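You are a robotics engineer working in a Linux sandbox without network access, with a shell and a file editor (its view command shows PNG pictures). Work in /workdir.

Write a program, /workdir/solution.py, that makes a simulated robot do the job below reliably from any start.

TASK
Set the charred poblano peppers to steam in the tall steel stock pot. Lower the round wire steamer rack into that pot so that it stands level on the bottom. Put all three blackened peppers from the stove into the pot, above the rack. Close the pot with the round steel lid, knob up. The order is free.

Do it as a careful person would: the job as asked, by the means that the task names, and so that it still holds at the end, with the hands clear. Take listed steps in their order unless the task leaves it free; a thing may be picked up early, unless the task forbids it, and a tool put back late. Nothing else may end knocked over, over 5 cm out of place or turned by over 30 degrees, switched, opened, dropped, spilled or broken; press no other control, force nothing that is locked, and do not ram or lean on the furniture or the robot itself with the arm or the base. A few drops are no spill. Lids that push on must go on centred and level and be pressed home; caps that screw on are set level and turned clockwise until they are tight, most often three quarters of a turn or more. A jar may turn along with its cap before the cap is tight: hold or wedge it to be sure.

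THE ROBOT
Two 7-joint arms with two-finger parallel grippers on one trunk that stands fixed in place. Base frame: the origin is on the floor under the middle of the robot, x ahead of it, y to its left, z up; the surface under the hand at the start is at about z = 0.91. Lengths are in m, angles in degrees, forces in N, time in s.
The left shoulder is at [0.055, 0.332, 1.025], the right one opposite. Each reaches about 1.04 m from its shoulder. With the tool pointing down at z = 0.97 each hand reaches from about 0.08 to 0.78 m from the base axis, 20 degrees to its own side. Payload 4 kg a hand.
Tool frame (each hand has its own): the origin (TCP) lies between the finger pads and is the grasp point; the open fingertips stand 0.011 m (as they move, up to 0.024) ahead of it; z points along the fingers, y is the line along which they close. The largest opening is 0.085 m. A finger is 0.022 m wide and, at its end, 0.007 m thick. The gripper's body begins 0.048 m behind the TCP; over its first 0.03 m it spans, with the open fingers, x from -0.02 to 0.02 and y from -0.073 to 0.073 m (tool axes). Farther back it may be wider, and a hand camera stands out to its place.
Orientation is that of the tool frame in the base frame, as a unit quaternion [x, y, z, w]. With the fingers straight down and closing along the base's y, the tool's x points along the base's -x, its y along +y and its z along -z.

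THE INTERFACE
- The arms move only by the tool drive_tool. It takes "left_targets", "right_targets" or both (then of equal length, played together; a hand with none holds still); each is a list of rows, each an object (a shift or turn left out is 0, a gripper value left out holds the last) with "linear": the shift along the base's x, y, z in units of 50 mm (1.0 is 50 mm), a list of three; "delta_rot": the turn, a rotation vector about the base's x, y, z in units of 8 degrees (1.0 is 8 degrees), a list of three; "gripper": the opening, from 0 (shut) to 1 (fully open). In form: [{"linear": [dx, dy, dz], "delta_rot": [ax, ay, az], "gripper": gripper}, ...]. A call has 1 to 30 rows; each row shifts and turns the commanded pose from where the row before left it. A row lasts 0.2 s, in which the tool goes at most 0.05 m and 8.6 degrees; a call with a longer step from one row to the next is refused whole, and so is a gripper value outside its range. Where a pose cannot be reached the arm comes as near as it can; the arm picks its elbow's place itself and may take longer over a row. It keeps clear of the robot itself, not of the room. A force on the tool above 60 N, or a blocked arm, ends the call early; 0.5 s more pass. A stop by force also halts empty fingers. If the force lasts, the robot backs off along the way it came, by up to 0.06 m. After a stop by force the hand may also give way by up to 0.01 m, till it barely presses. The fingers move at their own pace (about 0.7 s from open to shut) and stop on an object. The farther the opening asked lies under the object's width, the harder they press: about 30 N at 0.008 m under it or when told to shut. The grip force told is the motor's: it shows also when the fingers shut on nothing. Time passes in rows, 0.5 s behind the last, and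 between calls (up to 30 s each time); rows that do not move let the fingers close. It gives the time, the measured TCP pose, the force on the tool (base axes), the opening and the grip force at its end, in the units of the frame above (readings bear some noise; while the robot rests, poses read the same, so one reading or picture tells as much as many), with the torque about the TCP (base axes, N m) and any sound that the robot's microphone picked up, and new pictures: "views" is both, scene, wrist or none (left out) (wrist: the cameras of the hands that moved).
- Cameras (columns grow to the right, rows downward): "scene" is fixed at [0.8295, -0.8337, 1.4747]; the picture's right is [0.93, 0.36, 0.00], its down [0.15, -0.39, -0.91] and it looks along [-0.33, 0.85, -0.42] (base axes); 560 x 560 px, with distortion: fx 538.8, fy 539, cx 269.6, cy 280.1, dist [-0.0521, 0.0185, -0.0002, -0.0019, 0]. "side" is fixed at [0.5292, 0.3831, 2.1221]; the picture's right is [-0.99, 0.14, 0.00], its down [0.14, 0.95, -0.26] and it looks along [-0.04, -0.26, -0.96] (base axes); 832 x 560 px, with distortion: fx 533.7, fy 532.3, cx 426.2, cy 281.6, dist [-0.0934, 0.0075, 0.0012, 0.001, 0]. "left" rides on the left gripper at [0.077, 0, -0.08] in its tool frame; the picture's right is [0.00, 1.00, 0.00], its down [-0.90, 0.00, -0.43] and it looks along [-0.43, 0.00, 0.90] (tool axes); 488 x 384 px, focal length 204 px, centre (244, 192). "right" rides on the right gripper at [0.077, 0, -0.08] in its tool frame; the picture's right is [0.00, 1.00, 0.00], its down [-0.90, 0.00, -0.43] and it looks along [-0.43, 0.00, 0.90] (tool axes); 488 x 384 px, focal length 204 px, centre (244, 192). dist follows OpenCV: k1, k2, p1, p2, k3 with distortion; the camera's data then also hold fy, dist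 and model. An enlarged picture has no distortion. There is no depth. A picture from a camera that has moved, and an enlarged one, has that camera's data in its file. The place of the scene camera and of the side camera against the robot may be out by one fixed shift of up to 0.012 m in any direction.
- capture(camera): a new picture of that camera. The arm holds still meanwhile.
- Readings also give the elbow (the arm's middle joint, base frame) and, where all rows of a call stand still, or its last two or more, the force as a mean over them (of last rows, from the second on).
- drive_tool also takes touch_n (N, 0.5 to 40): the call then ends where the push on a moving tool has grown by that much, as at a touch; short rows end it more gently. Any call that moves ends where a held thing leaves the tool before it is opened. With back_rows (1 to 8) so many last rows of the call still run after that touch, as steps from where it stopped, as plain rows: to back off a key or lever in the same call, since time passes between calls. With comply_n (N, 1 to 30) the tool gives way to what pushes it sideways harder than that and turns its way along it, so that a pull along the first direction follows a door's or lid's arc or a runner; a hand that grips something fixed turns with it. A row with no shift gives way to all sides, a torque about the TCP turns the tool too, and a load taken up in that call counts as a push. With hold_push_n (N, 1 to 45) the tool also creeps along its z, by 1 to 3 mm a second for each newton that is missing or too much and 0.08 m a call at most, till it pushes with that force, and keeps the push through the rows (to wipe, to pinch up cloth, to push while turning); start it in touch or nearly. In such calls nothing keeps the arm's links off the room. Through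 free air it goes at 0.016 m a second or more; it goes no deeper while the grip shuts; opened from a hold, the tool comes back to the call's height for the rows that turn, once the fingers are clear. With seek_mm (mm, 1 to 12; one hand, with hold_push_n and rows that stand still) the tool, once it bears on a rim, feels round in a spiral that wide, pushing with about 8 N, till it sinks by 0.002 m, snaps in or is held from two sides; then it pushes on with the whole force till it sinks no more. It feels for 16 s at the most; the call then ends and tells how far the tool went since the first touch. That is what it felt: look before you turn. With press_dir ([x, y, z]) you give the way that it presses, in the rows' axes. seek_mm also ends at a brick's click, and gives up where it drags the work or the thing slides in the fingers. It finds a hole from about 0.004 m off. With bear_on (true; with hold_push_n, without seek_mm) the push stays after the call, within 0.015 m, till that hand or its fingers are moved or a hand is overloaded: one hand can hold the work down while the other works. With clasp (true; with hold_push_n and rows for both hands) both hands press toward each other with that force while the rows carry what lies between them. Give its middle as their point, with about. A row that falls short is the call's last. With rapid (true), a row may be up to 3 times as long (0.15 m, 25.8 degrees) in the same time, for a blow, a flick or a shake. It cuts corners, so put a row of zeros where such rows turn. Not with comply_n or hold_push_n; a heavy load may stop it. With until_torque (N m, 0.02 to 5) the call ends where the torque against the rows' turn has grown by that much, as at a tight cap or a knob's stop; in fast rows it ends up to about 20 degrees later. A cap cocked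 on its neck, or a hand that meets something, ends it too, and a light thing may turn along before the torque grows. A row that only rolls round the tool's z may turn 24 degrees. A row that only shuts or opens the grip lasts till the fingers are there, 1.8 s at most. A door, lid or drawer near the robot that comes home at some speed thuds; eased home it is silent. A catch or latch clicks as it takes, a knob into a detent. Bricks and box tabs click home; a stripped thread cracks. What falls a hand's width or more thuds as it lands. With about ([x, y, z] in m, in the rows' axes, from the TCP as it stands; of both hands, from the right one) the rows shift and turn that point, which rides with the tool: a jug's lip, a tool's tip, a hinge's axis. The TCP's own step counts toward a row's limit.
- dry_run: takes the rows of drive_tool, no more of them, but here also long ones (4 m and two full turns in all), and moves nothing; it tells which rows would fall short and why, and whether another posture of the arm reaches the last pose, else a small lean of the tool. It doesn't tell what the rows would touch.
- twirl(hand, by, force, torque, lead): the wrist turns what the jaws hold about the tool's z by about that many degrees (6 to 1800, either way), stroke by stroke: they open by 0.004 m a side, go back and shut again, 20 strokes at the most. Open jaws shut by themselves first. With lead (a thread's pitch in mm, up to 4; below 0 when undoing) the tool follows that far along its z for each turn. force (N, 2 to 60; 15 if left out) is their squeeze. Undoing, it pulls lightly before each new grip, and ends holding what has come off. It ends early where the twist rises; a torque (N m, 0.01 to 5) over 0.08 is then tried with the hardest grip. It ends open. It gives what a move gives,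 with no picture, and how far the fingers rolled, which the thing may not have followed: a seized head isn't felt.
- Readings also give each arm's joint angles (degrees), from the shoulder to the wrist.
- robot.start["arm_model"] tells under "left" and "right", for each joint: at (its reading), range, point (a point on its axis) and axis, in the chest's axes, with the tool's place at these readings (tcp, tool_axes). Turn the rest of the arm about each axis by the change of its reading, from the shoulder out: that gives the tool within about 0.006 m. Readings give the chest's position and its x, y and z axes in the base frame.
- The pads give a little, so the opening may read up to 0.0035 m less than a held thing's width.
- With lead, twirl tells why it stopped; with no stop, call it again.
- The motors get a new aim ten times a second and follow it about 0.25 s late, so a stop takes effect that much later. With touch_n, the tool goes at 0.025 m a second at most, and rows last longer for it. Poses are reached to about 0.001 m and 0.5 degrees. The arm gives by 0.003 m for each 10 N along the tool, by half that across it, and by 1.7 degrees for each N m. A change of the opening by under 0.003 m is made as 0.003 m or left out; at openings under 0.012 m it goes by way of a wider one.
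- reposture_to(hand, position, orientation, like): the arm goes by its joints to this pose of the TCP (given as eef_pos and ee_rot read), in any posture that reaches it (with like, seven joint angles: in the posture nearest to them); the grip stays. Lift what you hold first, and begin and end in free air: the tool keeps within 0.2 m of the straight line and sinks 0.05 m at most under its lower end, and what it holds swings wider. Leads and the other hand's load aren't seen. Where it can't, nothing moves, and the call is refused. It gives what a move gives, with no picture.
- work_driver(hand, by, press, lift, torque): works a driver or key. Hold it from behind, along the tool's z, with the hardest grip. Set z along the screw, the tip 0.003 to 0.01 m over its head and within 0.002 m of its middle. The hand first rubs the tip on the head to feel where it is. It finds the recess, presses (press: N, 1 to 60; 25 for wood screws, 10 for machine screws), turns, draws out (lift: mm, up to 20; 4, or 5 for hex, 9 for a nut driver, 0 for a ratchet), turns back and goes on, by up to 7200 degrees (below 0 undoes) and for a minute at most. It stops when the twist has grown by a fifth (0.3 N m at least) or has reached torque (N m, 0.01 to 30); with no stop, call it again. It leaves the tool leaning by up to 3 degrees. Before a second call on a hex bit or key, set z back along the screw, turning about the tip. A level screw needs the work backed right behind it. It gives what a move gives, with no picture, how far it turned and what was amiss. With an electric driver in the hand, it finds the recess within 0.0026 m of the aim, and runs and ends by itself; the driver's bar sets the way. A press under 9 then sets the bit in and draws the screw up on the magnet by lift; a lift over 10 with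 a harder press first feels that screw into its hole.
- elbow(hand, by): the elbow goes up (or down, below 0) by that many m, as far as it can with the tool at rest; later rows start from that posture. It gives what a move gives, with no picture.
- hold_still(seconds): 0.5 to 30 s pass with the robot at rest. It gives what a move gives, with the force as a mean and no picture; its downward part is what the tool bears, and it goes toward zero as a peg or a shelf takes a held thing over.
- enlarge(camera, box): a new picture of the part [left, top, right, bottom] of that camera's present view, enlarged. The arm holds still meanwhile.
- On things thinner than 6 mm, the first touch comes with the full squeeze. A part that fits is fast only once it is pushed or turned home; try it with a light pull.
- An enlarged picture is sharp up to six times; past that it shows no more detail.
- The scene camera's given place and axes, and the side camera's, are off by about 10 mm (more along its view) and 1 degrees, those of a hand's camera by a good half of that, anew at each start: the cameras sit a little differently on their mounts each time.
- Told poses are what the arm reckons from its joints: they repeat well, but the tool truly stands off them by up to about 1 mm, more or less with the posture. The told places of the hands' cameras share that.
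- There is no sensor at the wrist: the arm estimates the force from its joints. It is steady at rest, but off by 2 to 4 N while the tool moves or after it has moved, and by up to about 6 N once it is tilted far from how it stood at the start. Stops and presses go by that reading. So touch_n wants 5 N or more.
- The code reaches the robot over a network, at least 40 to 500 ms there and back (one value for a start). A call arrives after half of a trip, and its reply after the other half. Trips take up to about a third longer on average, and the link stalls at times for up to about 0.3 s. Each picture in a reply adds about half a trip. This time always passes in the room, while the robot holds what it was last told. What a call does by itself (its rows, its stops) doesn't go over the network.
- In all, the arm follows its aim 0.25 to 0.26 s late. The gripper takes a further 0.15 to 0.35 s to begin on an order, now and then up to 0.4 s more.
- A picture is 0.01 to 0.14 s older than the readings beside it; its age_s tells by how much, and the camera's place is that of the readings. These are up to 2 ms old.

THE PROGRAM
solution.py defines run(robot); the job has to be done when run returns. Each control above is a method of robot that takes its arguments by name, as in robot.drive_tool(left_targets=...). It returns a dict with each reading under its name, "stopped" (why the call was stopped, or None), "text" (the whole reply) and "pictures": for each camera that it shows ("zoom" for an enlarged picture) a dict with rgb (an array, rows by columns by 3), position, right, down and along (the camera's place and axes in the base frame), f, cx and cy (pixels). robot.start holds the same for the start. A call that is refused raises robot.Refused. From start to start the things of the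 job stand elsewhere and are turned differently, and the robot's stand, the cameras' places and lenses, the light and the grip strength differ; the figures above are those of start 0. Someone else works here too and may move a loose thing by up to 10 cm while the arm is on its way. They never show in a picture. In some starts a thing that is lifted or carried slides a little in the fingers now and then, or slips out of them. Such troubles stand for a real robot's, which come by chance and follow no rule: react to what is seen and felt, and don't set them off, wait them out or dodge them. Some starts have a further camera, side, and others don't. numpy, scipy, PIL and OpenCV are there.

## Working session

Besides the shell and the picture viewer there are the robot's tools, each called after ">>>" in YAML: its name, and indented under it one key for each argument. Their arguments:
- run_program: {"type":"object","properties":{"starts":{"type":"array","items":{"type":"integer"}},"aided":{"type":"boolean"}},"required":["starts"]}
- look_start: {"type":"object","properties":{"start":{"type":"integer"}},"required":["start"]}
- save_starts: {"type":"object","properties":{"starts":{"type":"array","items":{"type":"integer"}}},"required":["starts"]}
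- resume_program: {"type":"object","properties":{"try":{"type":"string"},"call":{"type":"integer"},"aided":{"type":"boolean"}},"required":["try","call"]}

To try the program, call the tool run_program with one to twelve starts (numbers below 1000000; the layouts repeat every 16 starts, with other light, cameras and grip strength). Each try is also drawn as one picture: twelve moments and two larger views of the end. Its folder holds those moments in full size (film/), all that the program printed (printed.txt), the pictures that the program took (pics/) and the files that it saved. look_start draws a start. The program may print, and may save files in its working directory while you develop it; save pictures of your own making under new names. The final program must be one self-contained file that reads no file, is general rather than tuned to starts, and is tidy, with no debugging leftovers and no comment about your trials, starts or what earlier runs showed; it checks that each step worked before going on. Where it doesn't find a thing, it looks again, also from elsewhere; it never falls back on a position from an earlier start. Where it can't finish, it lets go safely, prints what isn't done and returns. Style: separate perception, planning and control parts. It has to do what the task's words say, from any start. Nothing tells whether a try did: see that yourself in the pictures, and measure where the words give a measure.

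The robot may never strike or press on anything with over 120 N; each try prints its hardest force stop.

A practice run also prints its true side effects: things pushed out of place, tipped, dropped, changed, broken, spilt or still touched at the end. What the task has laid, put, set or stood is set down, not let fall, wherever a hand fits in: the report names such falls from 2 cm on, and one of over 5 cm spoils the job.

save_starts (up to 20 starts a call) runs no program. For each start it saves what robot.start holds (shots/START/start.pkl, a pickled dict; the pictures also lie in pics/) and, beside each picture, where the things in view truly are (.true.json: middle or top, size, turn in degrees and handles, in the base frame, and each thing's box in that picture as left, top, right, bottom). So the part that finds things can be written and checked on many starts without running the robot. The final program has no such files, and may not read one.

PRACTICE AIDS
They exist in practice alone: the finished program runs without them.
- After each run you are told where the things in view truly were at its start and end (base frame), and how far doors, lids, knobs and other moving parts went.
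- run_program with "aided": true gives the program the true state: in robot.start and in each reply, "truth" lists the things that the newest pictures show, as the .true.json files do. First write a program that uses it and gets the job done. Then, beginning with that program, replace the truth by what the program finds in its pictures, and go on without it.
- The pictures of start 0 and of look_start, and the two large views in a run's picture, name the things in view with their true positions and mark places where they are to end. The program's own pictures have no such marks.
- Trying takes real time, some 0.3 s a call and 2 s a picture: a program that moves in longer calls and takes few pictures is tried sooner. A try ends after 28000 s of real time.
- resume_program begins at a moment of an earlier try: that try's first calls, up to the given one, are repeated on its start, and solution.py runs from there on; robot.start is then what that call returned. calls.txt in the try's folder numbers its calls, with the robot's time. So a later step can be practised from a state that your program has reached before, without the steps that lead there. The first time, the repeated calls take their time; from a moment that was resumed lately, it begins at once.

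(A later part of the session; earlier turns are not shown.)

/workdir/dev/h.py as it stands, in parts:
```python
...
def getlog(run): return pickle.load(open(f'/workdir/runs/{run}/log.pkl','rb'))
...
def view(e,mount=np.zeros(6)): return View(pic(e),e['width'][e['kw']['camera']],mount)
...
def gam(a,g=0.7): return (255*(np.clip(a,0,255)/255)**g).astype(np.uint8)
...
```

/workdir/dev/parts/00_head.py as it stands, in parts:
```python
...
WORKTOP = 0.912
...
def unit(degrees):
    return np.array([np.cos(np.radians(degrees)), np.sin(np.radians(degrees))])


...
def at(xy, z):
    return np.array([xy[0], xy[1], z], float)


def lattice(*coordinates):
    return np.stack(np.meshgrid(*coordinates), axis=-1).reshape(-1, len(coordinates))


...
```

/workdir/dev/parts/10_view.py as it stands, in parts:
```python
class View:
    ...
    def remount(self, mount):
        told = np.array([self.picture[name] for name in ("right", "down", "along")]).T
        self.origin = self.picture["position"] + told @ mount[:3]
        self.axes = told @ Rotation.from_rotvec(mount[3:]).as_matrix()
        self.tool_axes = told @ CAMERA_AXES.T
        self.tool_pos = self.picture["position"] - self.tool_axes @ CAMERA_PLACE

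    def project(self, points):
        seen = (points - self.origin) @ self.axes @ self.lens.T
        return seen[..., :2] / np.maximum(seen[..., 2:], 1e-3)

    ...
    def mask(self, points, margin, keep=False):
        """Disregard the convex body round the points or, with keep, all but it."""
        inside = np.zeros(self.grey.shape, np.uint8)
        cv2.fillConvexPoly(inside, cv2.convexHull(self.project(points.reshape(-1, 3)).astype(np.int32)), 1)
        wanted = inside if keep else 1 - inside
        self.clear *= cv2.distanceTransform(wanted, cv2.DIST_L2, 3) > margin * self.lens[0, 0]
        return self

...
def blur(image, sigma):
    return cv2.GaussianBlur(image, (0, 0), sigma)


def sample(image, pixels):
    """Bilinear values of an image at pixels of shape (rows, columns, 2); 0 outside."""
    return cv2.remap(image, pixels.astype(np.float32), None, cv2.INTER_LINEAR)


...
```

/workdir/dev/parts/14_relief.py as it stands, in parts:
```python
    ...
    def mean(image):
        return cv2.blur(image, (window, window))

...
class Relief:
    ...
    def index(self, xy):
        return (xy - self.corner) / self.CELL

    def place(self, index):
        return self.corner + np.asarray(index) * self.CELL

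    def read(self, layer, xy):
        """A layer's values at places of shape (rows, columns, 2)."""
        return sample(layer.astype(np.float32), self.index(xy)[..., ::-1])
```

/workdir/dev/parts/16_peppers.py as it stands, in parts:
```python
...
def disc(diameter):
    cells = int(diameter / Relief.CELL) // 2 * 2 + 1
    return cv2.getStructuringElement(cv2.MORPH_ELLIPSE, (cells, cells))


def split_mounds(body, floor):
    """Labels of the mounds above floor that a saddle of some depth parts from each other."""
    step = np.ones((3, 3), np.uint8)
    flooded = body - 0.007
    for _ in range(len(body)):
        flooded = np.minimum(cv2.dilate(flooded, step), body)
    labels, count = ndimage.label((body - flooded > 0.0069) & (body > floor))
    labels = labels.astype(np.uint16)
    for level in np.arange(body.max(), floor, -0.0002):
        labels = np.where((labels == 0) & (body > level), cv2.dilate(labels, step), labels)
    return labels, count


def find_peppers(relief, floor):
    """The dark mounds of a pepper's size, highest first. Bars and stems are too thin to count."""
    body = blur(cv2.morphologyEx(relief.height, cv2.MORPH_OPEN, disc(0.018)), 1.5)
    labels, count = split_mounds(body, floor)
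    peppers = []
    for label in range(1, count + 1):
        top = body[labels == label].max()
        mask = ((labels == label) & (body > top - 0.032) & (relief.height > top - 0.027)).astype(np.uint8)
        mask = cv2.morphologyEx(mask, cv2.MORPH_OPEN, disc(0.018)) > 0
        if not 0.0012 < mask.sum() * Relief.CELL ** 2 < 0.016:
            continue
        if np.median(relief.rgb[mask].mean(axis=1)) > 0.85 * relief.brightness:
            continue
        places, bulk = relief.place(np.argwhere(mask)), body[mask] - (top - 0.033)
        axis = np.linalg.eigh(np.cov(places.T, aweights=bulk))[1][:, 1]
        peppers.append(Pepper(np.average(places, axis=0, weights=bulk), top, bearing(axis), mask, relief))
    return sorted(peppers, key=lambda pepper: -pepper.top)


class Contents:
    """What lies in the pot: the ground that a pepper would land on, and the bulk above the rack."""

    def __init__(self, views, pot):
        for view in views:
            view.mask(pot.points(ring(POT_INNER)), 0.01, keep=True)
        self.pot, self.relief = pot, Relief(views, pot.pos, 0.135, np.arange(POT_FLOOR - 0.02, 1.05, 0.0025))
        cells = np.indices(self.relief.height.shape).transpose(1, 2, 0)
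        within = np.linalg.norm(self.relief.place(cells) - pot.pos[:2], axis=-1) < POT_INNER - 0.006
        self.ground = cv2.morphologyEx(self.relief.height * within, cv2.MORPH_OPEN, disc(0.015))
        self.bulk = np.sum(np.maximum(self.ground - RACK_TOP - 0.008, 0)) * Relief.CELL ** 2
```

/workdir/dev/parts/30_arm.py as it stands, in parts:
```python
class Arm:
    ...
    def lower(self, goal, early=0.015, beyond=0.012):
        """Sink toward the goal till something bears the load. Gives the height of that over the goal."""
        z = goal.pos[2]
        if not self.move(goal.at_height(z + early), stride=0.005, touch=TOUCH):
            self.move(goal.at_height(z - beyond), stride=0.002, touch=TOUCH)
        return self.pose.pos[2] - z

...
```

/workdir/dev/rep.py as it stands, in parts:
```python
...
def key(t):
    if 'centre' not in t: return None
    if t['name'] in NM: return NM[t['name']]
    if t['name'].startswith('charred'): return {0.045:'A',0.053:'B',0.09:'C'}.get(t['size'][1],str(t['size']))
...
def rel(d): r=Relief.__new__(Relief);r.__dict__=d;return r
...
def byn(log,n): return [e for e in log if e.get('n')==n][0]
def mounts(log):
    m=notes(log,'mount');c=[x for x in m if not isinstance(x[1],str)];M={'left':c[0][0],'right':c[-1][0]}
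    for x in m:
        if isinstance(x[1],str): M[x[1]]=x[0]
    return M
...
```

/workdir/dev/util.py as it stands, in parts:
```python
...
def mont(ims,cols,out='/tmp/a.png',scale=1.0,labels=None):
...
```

>>> run_program:
  starts: [0,5,12]
  aided: true

```text
start 0: the program ran to its end; ended at 417 s after 258 calls; force stops 0; side effects: none; picture: runs/007_start0/film.png
truly, at the start (base frame, m): steamer rack middle [0.73, 0.27, 0.931], turned -90.0 degrees; tamale pot top [0.5, 0.07, 0.917], turned 0.0 degrees; charred poblano pepper middle [0.551, -0.247, 0.968], turned 70.0 degrees; tamale pot middle [0.5, 0.07, 1.008], turned 0.0 degrees; charred poblano pepper middle [0.613, -0.215, 0.964], turned 73.0 degrees; charred poblano pepper middle [0.585, -0.334, 0.972], turned -144.0 degrees; tamale pot lid middle [0.449, 0.434, 0.942], turned 178.0 degrees; burner cap middle [0.55, -0.275, 0.93], turned -90.0 degrees; left rear burner knob middle [0.314, -0.255, 0.832], turned to 128.0 degrees (shut 0.0, open 170.0); oven dial middle [0.314, -0.45, 0.832], turned to 0.0 degrees (shut 0.0, open 270.0); burner grate middle [0.665, -0.275, 0.93], turned -90.0 degrees; left front burner knob middle [0.314, -0.145, 0.832], turned to 128.0 degrees (shut 0.0, open 170.0); burner cap middle [0.55, -0.625, 0.93], turned -90.0 degrees; top drawer middle [0.528, 0.165, 0.78], slid to 0.0 (shut 0.0, open 0.475); spoon rest middle [0.703, -0.458, 0.924], turned -1.0 degrees; right rear burner knob middle [0.314, -0.645, 0.832], turned to 128.0 degrees (shut 0.0, open 170.0)
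truly, at the end (base frame, m): steamer rack middle [0.5, 0.07, 0.936], turned 150.0 degrees; tamale pot top [0.5, 0.07, 0.917], turned 0.0 degrees; charred poblano pepper middle [0.504, 0.024, 0.973], turned 62.0 degrees; tamale pot middle [0.5, 0.07, 1.008], turned 0.0 degrees; charred poblano pepper middle [0.467, 0.072, 0.974], turned 23.0 degrees; charred poblano pepper middle [0.526, 0.099, 0.993], turned 178.0 degrees; tamale pot lid middle [0.495, 0.063, 1.13], turned 134.0 degrees; burner cap middle [0.55, -0.275, 0.93], turned -90.0 degrees; burner grate middle [0.665, -0.275, 0.93], turned -90.0 degrees; left rear burner knob middle [0.314, -0.255, 0.832], turned to 128.0 degrees (shut 0.0, open 170.0); burner cap middle [0.55, -0.625, 0.93], turned -90.0 degrees; left front burner knob middle [0.314, -0.145, 0.832], turned to 128.0 degrees (shut 0.0, open 170.0); spoon rest middle [0.703, -0.458, 0.924], turned -1.0 degrees
truly, parts that move: left rear burner knob turns from 0 (shut) to 170 (open) degrees: 128 at the start, 128 to 128 on the way, 128 at the end; oven dial turns from 0 (shut) to 270 (open) degrees: 0 at the start, 0 to 0 on the way, 0 at the end; left front burner knob turns from 0 (shut) to 170 (open) degrees: 128 at the start, 128 to 128 on the way, 128 at the end; top drawer slides from 0 (shut) to 475 (open) mm: 0 at the start, 0 to 0 on the way, 0 at the end; right rear burner knob turns from 0 (shut) to 170 (open) degrees: 128 at the start, 128 to 128 on the way, 128 at the end; dial turns from 0 (shut) to 355 (open) degrees: 0 at the start, 0 to 0 on the way, 0 at the end

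start 5: the program ran to its end; ended at 514 s after 256 calls; force stops 0; side effects: chile broken; chile broken; picture: runs/007_start5/film.png
truly, at the start (base frame, m): steamer rack middle [0.83, 0.27, 0.931], turned -90.0 degrees; tamale pot top [0.514, 0.054, 0.917], turned -14.0 degrees; charred poblano pepper middle [0.651, -0.247, 0.968], turned 70.0 degrees; tamale pot middle [0.514, 0.054, 1.008], turned -14.0 degrees; charred poblano pepper middle [0.713, -0.215, 0.964], turned 73.0 degrees; charred poblano pepper middle [0.685, -0.334, 0.972], turned -144.0 degrees; tamale pot lid middle [0.547, 0.422, 0.942], turned 176.0 degrees; left rear burner knob middle [0.414, -0.255, 0.832], turned to 128.0 degrees (shut 0.0, open 170.0); oven dial middle [0.414, -0.45, 0.832], turned to 0.0 degrees (shut 0.0, open 270.0); burner cap middle [0.65, -0.275, 0.93], turned -90.0 degrees; left front burner knob middle [0.414, -0.145, 0.832], turned to 128.0 degrees (shut 0.0, open 170.0); right rear burner knob middle [0.414, -0.645, 0.832], turned to 128.0 degrees (shut 0.0, open 170.0); burner grate middle [0.765, -0.275, 0.93], turned -90.0 degrees; burner cap middle [0.65, -0.625, 0.93], turned -90.0 degrees
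truly, at the end (base frame, m): steamer rack middle [0.515, 0.053, 0.936], turned -30.0 degrees; tamale pot top [0.514, 0.054, 0.917], turned -14.0 degrees; charred poblano pepper middle [0.476, 0.033, 0.973], turned 27.0 degrees; tamale pot middle [0.514, 0.054, 1.008], turned -14.0 degrees; charred poblano pepper middle [0.521, 0.108, 0.976], turned -44.0 degrees; charred poblano pepper middle [0.54, 0.031, 0.995], turned -168.0 degrees; tamale pot lid middle [0.514, 0.056, 1.127], turned 135.0 degrees; burner cap middle [0.65, -0.275, 0.93], turned -90.0 degrees; left rear burner knob middle [0.414, -0.255, 0.832], turned to 128.0 degrees (shut 0.0, open 170.0); oven dial middle [0.414, -0.45, 0.832], turned to 0.0 degrees (shut 0.0, open 270.0); left front burner knob middle [0.414, -0.145, 0.832], turned to 128.0 degrees (shut 0.0, open 170.0); burner grate middle [0.765, -0.275, 0.93], turned -90.0 degrees
truly, parts that move: left rear burner knob turns from 0 (shut) to 170 (open) degrees: 128 at the start, 128 to 128 on the way, 128 at the end; oven dial turns from 0 (shut) to 270 (open) degrees: 0 at the start, 0 to 0 on the way, 0 at the end; left front burner knob turns from 0 (shut) to 170 (open) degrees: 128 at the start, 128 to 128 on the way, 128 at the end; right rear burner knob turns from 0 (shut) to 170 (open) degrees: 128 at the start, 128 to 128 on the way, 128 at the end; top drawer slides from 0 (shut) to 475 (open) mm: 0 at the start, 0 to 0 on the way, 0 at the end; dial turns from 0 (shut) to 355 (open) degrees: 0 at the start, 0 to 0 on the way, 0 at the end

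start 12: the program ran to its end; ended at 440 s after 258 calls; force stops 0; side effects: none; picture: runs/007_start12/film.png
truly, at the start (base frame, m): steamer rack middle [0.759, 0.347, 0.931], turned -87.0 degrees; tamale pot top [0.728, 0.011, 0.917], turned -13.0 degrees; charred poblano pepper middle [0.601, -0.297, 0.968], turned 70.0 degrees; tamale pot middle [0.728, 0.011, 1.008], turned -13.0 degrees; charred poblano pepper middle [0.663, -0.265, 0.964], turned 73.0 degrees; charred poblano pepper middle [0.635, -0.384, 0.972], turned -144.0 degrees; tamale pot lid middle [0.45, 0.317, 0.942], turned 1.0 degrees; left rear burner knob middle [0.364, -0.305, 0.832], turned to 128.0 degrees (shut 0.0, open 170.0); burner cap middle [0.6, -0.325, 0.93], turned -90.0 degrees; left front burner knob middle [0.364, -0.195, 0.832], turned to 128.0 degrees (shut 0.0, open 170.0); oven dial middle [0.364, -0.5, 0.832], turned to 0.0 degrees (shut 0.0, open 270.0); burner grate middle [0.715, -0.325, 0.93], turned -90.0 degrees; tongs middle [0.457, 0.722, 0.927], turned 0.0 degrees
truly, at the end (base frame, m): steamer rack middle [0.724, 0.002, 0.936], turned -46.0 degrees; tamale pot top [0.728, 0.011, 0.917], turned -13.0 degrees; charred poblano pepper middle [0.807, 0.064, 0.975], turned 126.0 degrees; tamale pot middle [0.728, 0.011, 1.008], turned -13.0 degrees; charred poblano pepper middle [0.691, 0.058, 0.994], turned -12.0 degrees; charred poblano pepper middle [0.744, 0.021, 0.976], turned 104.0 degrees; tamale pot lid middle [0.728, 0.007, 1.13], turned -20.0 degrees; burner cap middle [0.6, -0.325, 0.93], turned -90.0 degrees; left rear burner knob middle [0.364, -0.305, 0.832], turned to 128.0 degrees (shut 0.0, open 170.0);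 left front burner knob middle [0.364, -0.195, 0.832], turned to 128.0 degrees (shut 0.0, open 170.0); burner grate middle [0.715, -0.325, 0.93], turned -90.0 degrees; oven dial middle [0.364, -0.5, 0.832], turned to 0.0 degrees (shut 0.0, open 270.0)
truly, parts that move: left rear burner knob turns from 0 (shut) to 170 (open) degrees: 128 at the start, 128 to 128 on the way, 128 at the end; left front burner knob turns from 0 (shut) to 170 (open) degrees: 128 at the start, 128 to 128 on the way, 128 at the end; oven dial turns from 0 (shut) to 270 (open) degrees: 0 at the start, 0 to 0 on the way, 0 at the end; top drawer slides from 0 (shut) to 475 (open) mm: 0 at the start, 0 to 0 on the way, 0 at the end; dial turns from 0 (shut) to 355 (open) degrees: 0 at the start, 0 to 0 on the way, 0 at the end; kitchen scale tare button slides from 0 (shut) to 2 (open) mm: -0 at the start, -0 to -0 on the way, -0 at the end; second drawer slides from 0 (shut) to 475 (open) mm: 0 at the start, 0 to 0 on the way, 0 at the end
```

```bash
cd /workdir/dev; python rep.py 007_start5; python rep.py 007_start0:150 007_start12:100 | grep -v inspect
```

```text
== 007_start5
   40 inspect pot S([0.5137 0.054  1.097 ] tilt 0.0 yaw 0 sc 0.79)
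   42 inspect rack S([0.8307 0.2691 0.9468] tilt 0.0 yaw 90 sc 0.76)
   42 grasp cost 3.6743 pose P([0.8307 0.2811 0.954 ] -90 [ 8. 17.]) opening 0.0510 width 0.0450
   45 hover S([0.83   0.2678 0.9469] tilt 0.0 yaw 90 sc 0.80) S([0.8307 0.2691 0.949 ] tilt 0.0 yaw 90 sc 0.76)
   48   truth rack [0.834 0.27  0.932] yaw -89.0 tilt 1
   49   truth rack [0.844 0.269 1.191] yaw -88.0 tilt 25
   50   truth rack [0.515 0.057 1.157] yaw -30.0 tilt 2
   51 in hand S([0.5161 0.0558 1.1729] tilt 1.8 yaw 149 sc 0.68) S([0.5137 0.054  1.175 ] tilt 0.0 yaw 149 sc 0.76)
   52 pot S([0.5147 0.0525 1.102 ] tilt 0.0 yaw 0 sc 0.51) S([0.5137 0.054  1.102 ] tilt 0.0 yaw 0 sc 0.79)
   52 landing P([0.5028 0.0553 0.9613] -31 [ 6.7 18.3])
   53   truth rack [0.514 0.054 1.156] yaw -30.0 tilt 1
   54   truth rack [0.515 0.054 1.005] yaw -30.0 tilt 1
   55   truth rack [0.515 0.054 0.951] yaw -30.0 tilt 1
   56 STOP ['lower', 'put_rack'] stopped in row 11 (left hand): the force on the tool changed by as muc [0.5028 0.0556 0.9603] [-0.5 -1.2 -1.5]
   56   truth rack [0.515 0.053 0.937] yaw -30.0 tilt 1
   56 gap -0.0010
   61 pot S([0.5143 0.0534 1.102 ] tilt 0.0 yaw 0 sc 0.80) S([0.5147 0.0525 1.102 ] tilt 0.0 yaw 0 sc 0.51)
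   61 rack in pot S([0.5148 0.0535 0.954 ] tilt 0.0 yaw 150 sc 0.60) S([0.5156 0.0534 0.9574] tilt 4.0 yaw 150 sc 0.66)
   64 inspect pot S([0.5139 0.0552 1.1015] tilt 0.0 yaw 0 sc 0.79)
   78 contents bulk 0
   92 wide  pep([ 0.69  -0.327] top 0.989 ax -141 a 105) pep([ 0.654 -0.241] top 0.985 ax 67 a 36) pep([ 0.712 -0.219] top 0.981 ax 68 a 44)
   106 close  pep([ 0.689 -0.327] top 0.989 ax -142 a 106) pep([ 0.654 -0.242] top 0.984 ax 68 a 39) pep([ 0.712 -0.218] top 0.982 ax 70 a 45)
   106 pinch cost 1.6387 pose P([ 0.6519 -0.244   0.9787] 63 [0. 0.]) opening 0.0540 width 0.0440
   111   truth B [ 0.714 -0.215  0.964] yaw 74.0 tilt 11
   112 width 0.0372
   112 landing P([0.4789 0.0342 0.9852] 26 [0. 0.])
   113   truth A [0.527 0.023 1.189] yaw 34.0 tilt 8
   114   truth A [0.513 0.055 1.188] yaw 30.0 tilt 8
   116   truth A [0.49  0.041 1.049] yaw 30.0 tilt 3
   117   truth A [0.477 0.033 1.023] yaw 30.0 tilt 3
   118   truth A [0.478 0.033 0.988] yaw 30.0 tilt 3
   119 STOP ['lower', 'put_peppers'] stopped in row 12 (right hand): the force on the tool changed by as mu [0.4792 0.0352 0.9846] [0.2 0.  2.3]
   119   truth A [0.478 0.033 0.974] yaw 30.0 tilt 3
   119 gap -0.0006
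   120   truth A [0.478 0.032 0.973] yaw 30.0 tilt 1
   124 inspect pot S([0.5138 0.0554 1.1021] tilt 0.0 yaw 0 sc 0.79)
   138 contents bulk 54
   152 close  pep([ 0.69  -0.327] top 0.989 ax -142 a 107) pep([ 0.714 -0.218] top 0.982 ax 70 a 43)
   152 pinch cost 0.3716 pose P([ 0.7132 -0.2182  0.9715] 70 [0. 0.]) opening 0.0730 width 0.0530
   158 width 0.0451
   158 landing P([0.4998 0.0974 0.981 ] -49 [0. 8.])
   159   truth B [ 0.596 -0.05   1.193] yaw 2.0 tilt 2
   160   truth B [0.515 0.054 1.192] yaw -45.0 tilt 8
   162   truth B [0.509 0.077 1.05 ] yaw -45.0 tilt 8
   163   truth B [0.506 0.094 1.021] yaw -45.0 tilt 8
   164 STOP ['lower', 'put_peppers'] stopped in row 8 (right hand): the force on the tool changed by as muc [0.5004 0.0965 1.0064] [ 0.3  0.5 -1.4]
   164   truth B [0.506 0.093 0.998] yaw -45.0 tilt 4
   164 gap 0.0254
   165   truth B [0.521 0.107 0.976] yaw -46.0 tilt 58
   166   truth B [0.522 0.107 0.976] yaw -46.0 tilt 61
   169 inspect pot S([0.5137 0.0554 1.1021] tilt 0.0 yaw 0 sc 0.79)
   183 contents bulk 152
   197 close  pep([ 0.675 -0.341] top 0.989 ax -152 a 67) pep([ 0.716 -0.304] top 0.989 ax 133 a 40)
   197 pinch cost 1.5795 pose P([ 0.6598 -0.3512  0.9686] 33 [0. 0.]) opening 0.0830 width 0.0710
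   203 width 0.0649
   203 landing P([0.4997 0.0344 0.9951] 11 [0. 0.])
   204   truth C [ 0.589 -0.084  1.203] yaw -158.0 tilt 4
   205   truth C [0.534 0.058 1.206] yaw -166.0 tilt 8
   207   truth C [0.532 0.044 1.059] yaw -166.0 tilt 0
   208   truth C [0.532 0.039 1.046] yaw -166.0 tilt 0
   209   truth C [0.532 0.039 1.011] yaw -166.0 tilt 2
   210 STOP ['lower', 'put_peppers'] stopped in row 5 (right hand): the force on the tool changed by as muc [0.5    0.0328 1.0086] [2.5 1.3 2.1]
   210   truth C [0.533 0.039 1.008] yaw -166.0 tilt 6
   210 gap 0.0135
   211   truth C [0.54  0.031 0.995] yaw -168.0 tilt 32
   215 inspect pot S([0.5134 0.0552 1.1019] tilt 0.0 yaw 0 sc 0.80)
   229 contents bulk 538
   232 inspect lid S([0.548  0.4232 0.9251] tilt 0.0 yaw 0 sc 0.57)
   232 grasp cost 0.0000 pose P([0.548  0.4232 0.973 ] 11 [0.8 0. ]) opening 0.0700 width 0.0390
   235 hover S([0.5489 0.4237 0.923 ] tilt 0.0 yaw 0 sc 0.54) S([0.548  0.4232 0.924 ] tilt 0.0 yaw 0 sc 0.57)
   239   truth lid [0.545 0.425 1.179] yaw 176.0 tilt 1
   239 width 0.0407
   242   truth lid [0.513 0.057 1.178] yaw 135.0 tilt 4
   243 in hand S([0.5156 0.056  1.1586] tilt 3.1 yaw -42 sc 0.60) S([0.5164 0.0534 1.1611] tilt 4.0 yaw -42 sc 0.57)
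   244 pot S([0.5154 0.0557 1.102 ] tilt 0.0 yaw 0 sc 0.27) S([0.5134 0.0552 1.102 ] tilt 0.0 yaw 0 sc 0.80)
   245   truth lid [0.515 0.055 1.178] yaw 135.0 tilt 4
   246   truth lid [0.514 0.056 1.136] yaw 135.0 tilt 1
   247 STOP ['lower', 'put_lid'] stopped in row 9 (left hand): the force on the tool changed by as much [0.5168 0.0529 1.1571] [ 0.2 -0.8 -3.4]
   247   truth lid [0.514 0.056 1.127] yaw 135.0 tilt 0
   247 gap 0.0038
   253 lid on pot S([0.5144 0.0557 1.105 ] tilt 0.0 yaw 0 sc 0.61) S([0.5147 0.0559 1.1057] tilt 0.5 yaw -0 sc 0.65)
== 007_start0
   153 close  pep([ 0.589 -0.329] top 0.989 ax -142 a 105) pep([ 0.613 -0.22 ] top 0.982 ax 71 a 42)
   153 pinch cost 0.8213 pose P([ 0.6115 -0.223   0.9744] 66 [0. 0.]) opening 0.0740 width 0.0540
   159 width 0.0495
   159 landing P([0.4586 0.0704 0.9814] 13 [0. 0.])
   160   truth B [0.509 0.053 1.19 ] yaw 23.0 tilt 10
   161   truth B [0.501 0.072 1.19 ] yaw 20.0 tilt 9
   163   truth B [0.478 0.073 1.047] yaw 20.0 tilt 14
   164   truth B [0.466 0.074 1.021] yaw 20.0 tilt 14
   165   truth B [0.466 0.075 0.988] yaw 19.0 tilt 17
   166 STOP ['lower', 'put_peppers'] stopped in row 9 (right hand): the force on the tool changed by as muc [0.4584 0.0713 0.9862] [-0.6 -0.3  0.5]
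   166   truth A [0.504 0.024 0.973] yaw 65.0 tilt 0
   166   truth B [0.466 0.075 0.977] yaw 19.0 tilt 17
   166 gap 0.0048
   167   truth B [0.469 0.072 0.974] yaw 23.0 tilt 1
   185 contents bulk 146
   199 close  pep([ 0.589 -0.329] top 0.989 ax -142 a 107)
   199 pinch cost 3.3466 pose P([ 0.5606 -0.3514  0.9693] 33 [0. 0.]) opening 0.0840 width 0.0720
   205 width 0.0686
   205 landing P([0.4864 0.0912 0.9933] -2 [0. 0.])
   206   truth C [ 0.528 -0.066  1.201] yaw -168.0 tilt 1
   207   truth C [0.497 0.066 1.203] yaw -180.0 tilt 6
   209   truth C [0.511 0.083 1.06 ] yaw -180.0 tilt 1
   210   truth C [0.517 0.09  1.043] yaw -180.0 tilt 1
   211   truth C [0.517 0.09  1.008] yaw -180.0 tilt 1
   212 STOP ['lower', 'put_peppers'] stopped in row 6 (right hand): the force on the tool changed by as muc [0.487  0.0904 1.0032] [ 0.4 -0.6  0.9]
   212   truth C [0.518 0.089 1.003] yaw -180.0 tilt 7
   212 gap 0.0099
   213   truth C [0.526 0.098 0.993] yaw 178.0 tilt 23
   231 contents bulk 544
   234 grasp cost 0.0000 pose P([0.4499 0.4358 0.973 ] 15 [0. 0.]) opening 0.0700 width 0.0390
   237 hover S([0.4494 0.4354 0.9223] tilt 0.0 yaw 0 sc 0.62) S([0.4499 0.4358 0.924 ] tilt 0.0 yaw 0 sc 0.62)
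   241   truth lid [0.45  0.433 1.178] yaw 178.0 tilt 0
   241 width 0.0410
   244   truth lid [0.501 0.067 1.178] yaw 132.0 tilt 3
   245 in hand S([0.5033 0.069  1.1583] tilt 3.5 yaw -45 sc 0.49) S([0.5027 0.0688 1.1611] tilt 3.0 yaw -45 sc 0.62)
   246 pot S([0.4961 0.0655 1.102 ] tilt 0.0 yaw 0 sc 0.26) S([0.5004 0.0701 1.102 ] tilt 0.0 yaw 0 sc 0.78)
   247   truth lid [0.496 0.062 1.174] yaw 134.0 tilt 3
   248   truth lid [0.495 0.063 1.132] yaw 134.0 tilt 2
   249 STOP ['lower', 'put_lid'] stopped in row 4 (left hand): the force on the tool changed by as much [0.4952 0.0634 1.1675] [-1.   1.3 -0.1]
   249 gap 0.0137
   255 lid on pot S([0.4981 0.0652 1.105 ] tilt 0.0 yaw 0 sc 0.34) S([0.4963 0.0633 1.1099] tilt 3.6 yaw -0 sc 0.63)
== 007_start12
   106 close  pep([ 0.624 -0.39 ] top 0.989 ax -152 a 65) pep([ 0.665 -0.355] top 0.989 ax 135 a 36) pep([ 0.603 -0.292] top 0.984 ax 67 a 40) pep([ 0.662 -0.269] top 0.982 ax 69 a 44)
   106 pinch cost 1.4514 pose P([ 0.6043 -0.4038  0.9685] 38 [0. 0.]) opening 0.0840 width 0.0660
   112 width 0.0639
   112 landing P([0.7262 0.0611 0.9797] -78 [-7.4 11.5])
   113   truth C [ 0.712 -0.165  1.199] yaw 150.0 tilt 19
   114   truth C [ 0.736 -0.01   1.187] yaw 111.0 tilt 39
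   116   truth C [0.739 0.009 1.039] yaw 111.0 tilt 37
   117   truth C [0.739 0.021 1.013] yaw 111.0 tilt 37
   118   truth rack [0.724 0.002 0.936] yaw -46.0 tilt 0
   118   truth C [0.738 0.019 0.988] yaw 105.0 tilt 21
   119 STOP ['lower', 'put_peppers'] stopped in row 7 (right hand): the force on the tool changed by as muc [0.7269 0.0648 0.9879] [ 0.9 -1.2  2.4]
   119   truth C [0.738 0.021 0.984] yaw 104.0 tilt 17
   119 gap 0.0082
   120   truth C [0.743 0.025 0.976] yaw 105.0 tilt 0
   139 contents bulk 245
   153 close  pep([ 0.603 -0.292] top 0.982 ax 69 a 41) pep([ 0.662 -0.268] top 0.979 ax 68 a 45)
   153 pinch cost 1.3778 pose P([ 0.5952 -0.3055  0.9763] 59 [0. 0.]) opening 0.0630 width 0.0430
   159 width 0.0411
   159 landing P([0.7469 0.0471 1.0203] 87 [ 9.9 -9.1])
   160   truth A [ 0.712 -0.023  1.194] yaw 92.0 tilt 31
   161   truth A [0.726 0.008 1.194] yaw 95.0 tilt 35
   163   truth A [0.742 0.045 1.073] yaw 94.0 tilt 28
   164   truth A [0.75  0.059 1.065] yaw 94.0 tilt 29
   165   truth A [0.75  0.059 1.029] yaw 94.0 tilt 26
   166 STOP ['lower', 'put_peppers'] stopped in row 10 (right hand): the force on the tool changed by as mu [0.7471 0.0463 1.0243] [ 1.3 -1.9  0.2]
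   166   truth A [0.75  0.061 1.017] yaw 91.0 tilt 22
   166 gap 0.0040
   167   truth A [0.765 0.074 0.999] yaw 90.0 tilt 51
   168   truth A [0.807 0.064 0.975] yaw 126.0 tilt 96
   185 contents bulk 314
   199 close  pep([ 0.662 -0.269] top 0.982 ax 71 a 44)
   199 pinch cost 0.5163 pose P([ 0.6614 -0.2686  0.9702] 66 [0. 0.]) opening 0.0750 width 0.0550
   205 width 0.0491
   205 landing P([0.7049 0.047  1.0086] -33 [ 3.  13.2])
   206   truth B [ 0.71  -0.069  1.195] yaw 2.0 tilt 13
   207   truth B [0.728 0.011 1.196] yaw -27.0 tilt 19
   209   truth B [0.715 0.04  1.059] yaw -25.0 tilt 7
   210   truth B [0.712 0.045 1.053] yaw -25.0 tilt 7
   211   truth B [0.712 0.046 1.017] yaw -26.0 tilt 4
   212 STOP ['lower', 'put_peppers'] stopped in row 9 (right hand): the force on the tool changed by as muc [0.7045 0.0482 1.0128] [ 1.4 -1.2  2. ]
   212   truth B [0.711 0.046 1.007] yaw -29.0 tilt 10
   212   truth C [0.743 0.021 0.976] yaw 104.0 tilt 0
   212 gap 0.0042
   213   truth B [0.691 0.059 0.994] yaw -12.0 tilt 38
   231 contents bulk 475
   234 grasp cost 0.0000 pose P([0.4501 0.3184 0.973 ] -2 [30.2  0. ]) opening 0.0700 width 0.0390
   237 hover S([0.4503 0.3173 0.9223] tilt 0.0 yaw 0 sc 0.65) S([0.4501 0.3184 0.924 ] tilt 0.0 yaw 0 sc 0.53)
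   241   truth lid [0.449 0.316 1.174] yaw 4.0 tilt 2
   241 width 0.0408
   244   truth lid [0.726 0.009 1.175] yaw -20.0 tilt 4
   245 in hand S([0.7275 0.0079 1.1549] tilt 3.0 yaw -23 sc 0.55) S([0.7285 0.0108 1.1611] tilt 3.2 yaw -24 sc 0.53)
   246 pot S([0.7286 0.0046 1.102 ] tilt 0.0 yaw 0 sc 0.28) S([0.726 0.012 1.102] tilt 0.0 yaw 0 sc 0.67)
   247   truth lid [0.73  0.004 1.174] yaw -20.0 tilt 4
   248   truth lid [0.728 0.006 1.137] yaw -20.0 tilt 1
   249 STOP ['lower', 'put_lid'] stopped in row 7 (left hand): the force on the tool changed by as much [0.7283 0.0073 1.1659] [ 0.5  1.4 -0.8]
   249   truth lid [0.728 0.007 1.13 ] yaw -20.0 tilt 2
   249 gap 0.0087
   255 lid on pot S([0.7286 0.009  1.105 ] tilt 0.0 yaw 0 sc 0.30) S([0.7293 0.0072 1.1102] tilt 1.9 yaw -0 sc 0.57)
```

View /workdir/runs/007_start5/film.png

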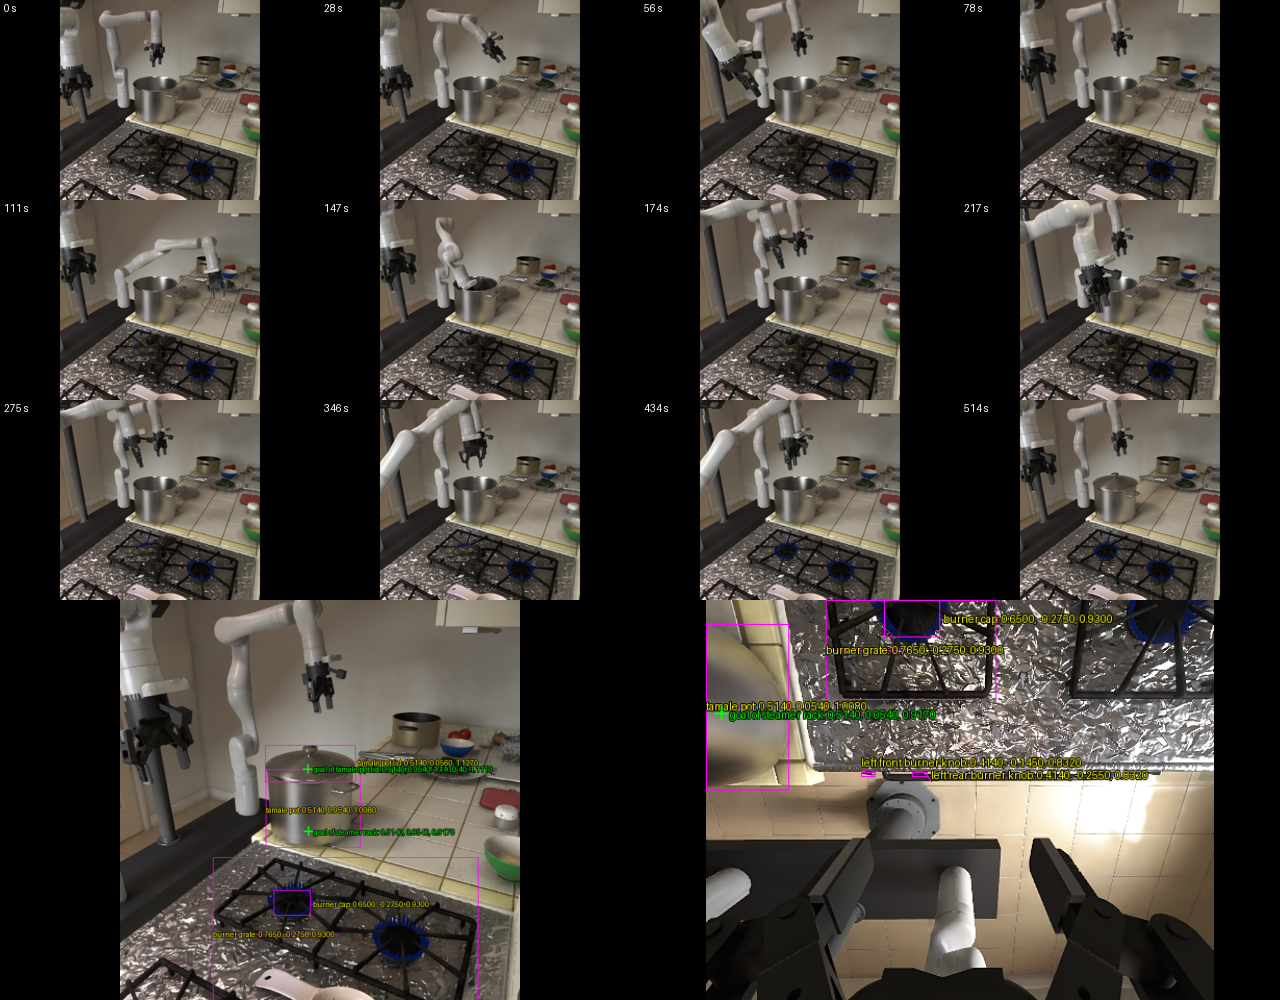

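```bash
cd /workdir/dev; cat > /tmp/v.py <<'E'
import sys; sys.path.insert(0,'/workdir/dev')
from rep import *
for run in ('007_start0','007_start5','007_start12'):
    log=getlog(run);print(run)
    for e in log:
        if 'reply' in e and 'clock' in e['reply']:
            r=e['reply'];o=[(h,r[h+'_gripper_width'],r[h+'_grasp_force']) for h in('left','right') if r[h+'_grasp_force']>0.5]
            if o and e['stack'][1] in('grip',): print(e['n'],o)
    print(set(l for e in log if 'reply' in e for l in e['reply']['text'].split('\n') if 'sound' in l.lower() or 'heard' in l.lower()))
log=getlog('007_start5')
for n in range(111,121):
    r=byn(log,n)['reply'];print(n,r.get('right_gripper_width'),r.get('right_grasp_force'),r.get('right_force'))
print(byn(log,112)['reply']['text'][:1500]);print([t for t in byn(log,112)['reply']['truth'] if key(t)=='A'])
E
python /tmp/v.py
```

```text
007_start0
48 [('left', 0.0449, 29.5)]
113 [('right', 0.0398, 29.0)]
159 [('right', 0.0495, 29.9)]
205 [('right', 0.0686, 28.0)]
240 [('left', 0.041, 29.8)]
set()
007_start5
48 [('left', 0.0431, 41.3)]
112 [('right', 0.0372, 37.7)]
158 [('right', 0.0451, 35.5)]
203 [('right', 0.0649, 33.8)]
238 [('left', 0.0407, 41.3)]
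set()
007_start12
48 [('left', 0.0449, 27.2)]
112 [('right', 0.0639, 27.0)]
159 [('right', 0.0411, 27.5)]
205 [('right', 0.0491, 27.5)]
240 [('left', 0.0408, 27.9)]
set()
111 0.0539 0.0 [0.7, -0.2, 1.3]
112 0.0372 37.7 [0.8, -0.2, 4.1]
113 0.0372 37.2 [0.8, -0.4, 0.9]
114 0.0372 36.8 [1.3, -1.5, -0.4]
115 None None None
116 0.0372 37.1 [2.0, -0.1, 1.5]
117 0.0372 37.0 [2.4, 0.0, 0.5]
118 0.0372 37.2 [1.1, 0.1, 0.9]
119 0.0372 36.4 [0.2, 0.0, 2.3]
120 0.0495 0.0 [1.0, 0.3, 0.8]
clock: 229.3
left_eef_pos: [0.4135, 0.3359, 1.1986]
left_ee_rot: [0.996, -0.002, 0.087, 0.004]
left_force: [0.7, 0.2, -0.4]
left_mean force: [0.74, 0.15, -0.41]
left_ft_torque: [-0.13, 0.05, -0.11]
left_gripper_width: 0.0851
left_grasp_force: 0.2
left_joint angles: [5.2, -1.4, 6.8, 80.8, -0.7, 90.7, 1.9]
left_elbow: [0.0513, 0.3359, 1.4448]
right_eef_pos: [0.6525, -0.2437, 0.9794]
right_ee_rot: [0.853, 0.522, -0.002, -0.001]
right_force: [0.8, -0.2, 4.1]
right_mean force: [0.66, -0.32, 2.36]
right_ft_torque: [-0.09, 0.08, 0.17]
right_gripper_width: 0.0372
right_grasp_force: 37.7
right_joint angles: [7.2, 43.4, -2.3, 54.3, 1.7, 82.6, 53.8]
right_elbow: [0.3471, -0.2992, 1.3312]
right joints allow a turn about the tool's z of: [250.0, -140.0]
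chest position: [-0.0, -0.0, 1.0248]
chest axes: [[1.0, 0.0, 0.0001], [0.0, 1.0, 0.0], [-0.0001, 0.0, 1.0]]
[{'name': 'charred poblano pepper', 'centre': [0.651, -0.247, 0.968], 'size': [0.118, 0.045, 0.037], 'yaw': 67.0, 'tilt': 3, 'foot_top_z': [0.948, 0.989]}]
```

```bash
cd /workdir; sed -n '108,114p;200,204p' runs/007_start5/calls.txt | cut -c1-200; cat > solution.py <<'E'
def run(robot):
    o=0.054
    for k in range(9):
        o-=0.003 if k else 0.006
        r=robot.drive_tool(right_targets=[{"gripper":o/0.085}])
        a=r['right_gripper_width'],r['right_grasp_force'],r['clock']
        r=robot.hold_still(seconds=0.5)
        print(round(o,4),a,r['right_gripper_width'],r['right_grasp_force'])
        if r['right_grasp_force']>27: break
E
```

```text
108 222.3 s drive_tool
109 222.8 s capture
110 224.2 s drive_tool
111 226.8 s drive_tool
112 229.3 s drive_tool
113 237.3 s drive_tool
114 239.1 s drive_tool
200 395.7 s capture
201 397.1 s drive_tool
202 400.0 s drive_tool
203 402.4 s drive_tool
204 410.7 s drive_tool
```

>>> resume_program:
  try: "007_start5"
  call: 111

```text
start 5: the program ran to its end; ended at 250 s after 14 calls; force stops 0; side effects: chile is still touched; picture: runs/008_start5/film.png
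truly, at the start (base frame, m): steamer rack middle [0.83, 0.27, 0.931], turned -90.0 degrees; tamale pot top [0.514, 0.054, 0.917], turned -14.0 degrees; charred poblano pepper middle [0.651, -0.247, 0.968], turned 70.0 degrees; tamale pot middle [0.514, 0.054, 1.008], turned -14.0 degrees; charred poblano pepper middle [0.713, -0.215, 0.964], turned 73.0 degrees; charred poblano pepper middle [0.685, -0.334, 0.972], turned -144.0 degrees; tamale pot lid middle [0.547, 0.422, 0.942], turned 176.0 degrees; left rear burner knob middle [0.414, -0.255, 0.832], turned to 128.0 degrees (shut 0.0, open 170.0); oven dial middle [0.414, -0.45, 0.832], turned to 0.0 degrees (shut 0.0, open 270.0); burner cap middle [0.65, -0.275, 0.93], turned -90.0 degrees; left front burner knob middle [0.414, -0.145, 0.832], turned to 128.0 degrees (shut 0.0, open 170.0); right rear burner knob middle [0.414, -0.645, 0.832], turned to 128.0 degrees (shut 0.0, open 170.0); burner grate middle [0.765, -0.275, 0.93], turned -90.0 degrees; burner cap middle [0.65, -0.625, 0.93], turned -90.0 degrees
truly, at the end (base frame, m): steamer rack middle [0.515, 0.053, 0.936], turned -30.0 degrees; tamale pot top [0.514, 0.054, 0.917], turned -14.0 degrees; charred poblano pepper middle [0.651, -0.247, 0.968], turned 67.0 degrees; tamale pot middle [0.514, 0.054, 1.008], turned -14.0 degrees; charred poblano pepper middle [0.714, -0.215, 0.964], turned 74.0 degrees; charred poblano pepper middle [0.685, -0.334, 0.972], turned -144.0 degrees; tamale pot lid middle [0.547, 0.422, 0.942], turned 176.0 degrees; burner cap middle [0.65, -0.275, 0.93], turned -90.0 degrees; burner grate middle [0.765, -0.275, 0.93], turned -90.0 degrees; burner cap middle [0.88, -0.275, 0.93], turned -90.0 degrees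; left rear burner knob middle [0.414, -0.255, 0.832], turned to 128.0 degrees (shut 0.0, open 170.0); spoon rest middle [0.803, -0.458, 0.924], turned -1.0 degrees; left front burner knob middle [0.414, -0.145, 0.832], turned to 128.0 degrees (shut 0.0, open 170.0); oven dial middle [0.414, -0.45, 0.832], turned to 0.0 degrees (shut 0.0, open 270.0); burner cap middle [0.65, -0.625, 0.93], turned -90.0 degrees; burner grate middle [0.765, -0.625, 0.93], turned -90.0 degrees
truly, parts that move: left rear burner knob turns from 0 (shut) to 170 (open) degrees: 128 at the start, 128 to 128 on the way, 128 at the end; oven dial turns from 0 (shut) to 270 (open) degrees: 0 at the start, 0 to 0 on the way, 0 at the end; left front burner knob turns from 0 (shut) to 170 (open) degrees: 128 at the start, 128 to 128 on the way, 128 at the end; right rear burner knob turns from 0 (shut) to 170 (open) degrees: 128 at the start, 128 to 128 on the way, 128 at the end; top drawer slides from 0 (shut) to 475 (open) mm: 0 at the start, 0 to 0 on the way, 0 at the end; dial turns from 0 (shut) to 355 (open) degrees: 0 at the start, 0 to 0 on the way, 0 at the end; second drawer slides from 0 (shut) to 475 (open) mm: 0 at the start, 0 to 0 on the way, 0 at the end
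0.048 (0.048, 0.1, 228.8) 0.048 0.0
0.045 (0.0451, 0.0, 232.0) 0.0451 0.0
0.042 (0.0429, 1.5, 235.2) 0.0429 1.5
0.039 (0.0411, 9.0, 238.3) 0.0411 9.1
0.036 (0.0405, 21.1, 241.3) 0.0405 21.0
0.033 (0.0387, 24.3, 244.8) 0.0387 24.3
0.03 (0.0376, 35.4, 247.9) 0.0376 35.0
```

```bash
cd /workdir/dev; python - <<'E'
p='parts/16_peppers.py';s=open(p).read()
a=s.index("def split_mounds");b=s.index("def find_peppers")
s=s[:a]+'''def split_mounds(body, floor):
    """Labels of the mounds above floor that a saddle of some depth parts from each other."""
    step = np.ones((3, 3), np.uint8)

    def without_peaks(height, depth):
        flooded = height - depth
        for _ in range(len(height)):
            flooded = np.minimum(cv2.dilate(flooded, step), height)
        return flooded

    capped = without_peaks(body, 0.007)
    labels, count = ndimage.label((capped > without_peaks(capped, 1e-4)) & (body > floor))
    labels = labels.astype(np.uint16)
    for level in np.arange(body.max(), floor, -0.0002):
        labels = np.where((labels == 0) & (body > level), cv2.dilate(labels, step), labels)
    return labels, count


'''+s[b:]
s=s.replace("if np.median(relief.rgb[mask].mean(axis=1)) > 0.85 * relief.brightness:","if not 0.15 < np.median(relief.rgb[mask].mean(axis=1)) / relief.brightness < 0.85:")
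s=s.replace('''class Contents:''','''def pepper_drift(view, pepper):
    """How far a pepper has shifted since its relief was taken, and how well the view agrees."""
    relief = pepper.relief
    cells = np.argwhere((cv2.dilate(pepper.mask.astype(np.uint8), disc(0.02)) > 0) & (relief.height > WORKTOP - 0.01))[::3]
    points = np.column_stack([relief.place(cells), relief.height[tuple(cells.T)]])
    before = np.log(relief.rgb[tuple(cells.T)].mean(axis=1) + 8)
    shifts = lattice(*[np.arange(-0.02, 0.0201, 0.002)] * 2, [0])
    now, clear = np.moveaxis(sample(np.dstack([blur(view.grey, 1.5), view.clear]),
                                    view.project(shifts[:, None] + points)), -1, 0)
    weight = clear / (clear.sum(axis=1, keepdims=True) + 1e-6)
    before, now = (grey - np.sum(weight * grey, axis=1, keepdims=True) for grey in (before, now))
    match = np.sum(weight * before * now, axis=1) / np.sqrt(
        np.sum(weight * before ** 2, axis=1) * np.sum(weight * now ** 2, axis=1) + 1e-9)
    return shifts[match.argmax(), :2], match.max()


class Contents:''')
open(p,'w').write(s)
E
cat > /tmp/v.py <<'E'
import sys; sys.path.insert(0,'/workdir/dev')
from rep import *
rng=np.random.default_rng(0);ims=[]
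for run in ('007_start0','007_start5','007_start12'):
    log=getlog(run);M=mounts(log);r=None
    for e in log:
        if e.get('note')=='close': r=rel(e['v'][0]);P=find_peppers(r,0.94);print(run,[(round(p.mask.sum()*.0225),round(np.median(r.rgb[p.mask].mean(axis=1))/r.brightness,2)) for p in P])
        if e.get('note')=='pinch': p=min(P,key=lambda p:np.linalg.norm(p.centre-e['v'][0]['pose']['pos'][:2]))
        if 'pic' in e and 'take' in e['stack'] and e['kw']['camera']=='right':
            V=view(e,M['right']);o=[pepper_drift(V,p)];ims.append(gam(V.rgb))
            f=[]
            for k in range(10):
                V.remount(M['right']);V.origin=V.origin+at(rng.uniform(0.03,0.1)*unit(rng.uniform(0,360)),0);d,m=pepper_drift(V,p);f.append(round(m,2) if np.linalg.norm(d)<0.008 else -round(m,2))
            print('   ',o,np.array(f))
mont(ims,3,scale=0.8)
E
python /tmp/v.py
```

```text
007_start0 [(106, np.float32(0.59)), (40, np.float32(0.42)), (43, np.float32(0.35))]
    [(array([-0.   ,  0.002]), np.float32(0.6568562))] [-0.19 -0.6  -0.23 -0.53 -0.57 -0.35 -0.39 -0.33 -0.12 -0.11]
007_start0 [(105, np.float32(0.61)), (42, np.float32(0.36))]
    [(array([0.004, 0.006]), np.float32(0.32144082))] [-0.23 -0.08  0.14 -0.25 -0.08  0.13 -0.15 -0.12 -0.   -0.22]
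007_start0 [(107, np.float32(0.59))]
    [(array([-0., -0.]), np.float32(0.5447119))] [-0.39 -0.4  -0.27 -0.31 -0.36 -0.35 -0.33 -0.43 -0.11 -0.36]
007_start5 [(106, np.float32(0.62)), (39, np.float32(0.43)), (45, np.float32(0.36))]
    [(array([0.006, 0.012]), np.float32(0.6161713))] [-0.34 -0.41 -0.38 -0.43 -0.27 -0.32 -0.44 -0.28 -0.21 -0.23]
007_start5 [(107, np.float32(0.62)), (43, np.float32(0.35))]
    [(array([0.002, 0.008]), np.float32(0.29854554))] [-0.23  0.04 -0.04 -0.03 -0.22 -0.12 -0.3  -0.16 -0.14  0.05]
007_start5 [(109, np.float32(0.59))]
    [(array([-0., -0.]), np.float32(0.6128588))] [-0.45 -0.35 -0.4  -0.37 -0.39 -0.41 -0.41 -0.49 -0.36 -0.4 ]
007_start12 [(104, np.float32(0.54)), (40, np.float32(0.43)), (44, np.float32(0.38))]
    [(array([-0., -0.]), np.float32(0.6522277))] [-0.47 -0.3  -0.44 -0.34 -0.46 -0.3  -0.3  -0.44 -0.16  0.45]
007_start12 [(41, np.float32(0.4)), (45, np.float32(0.36))]
    [(array([-0., -0.]), np.float32(0.6636319))] [-0.19 -0.24 -0.39 -0.63 -0.33 -0.59 -0.64 -0.37 -0.15 -0.23]
007_start12 [(44, np.float32(0.36))]
    [(array([0.002, 0.004]), np.float32(0.3553086))] [-0.02 -0.16 -0.37 -0.05 -0.29 -0.2  -0.17  0.11 -0.05  0.04]
```

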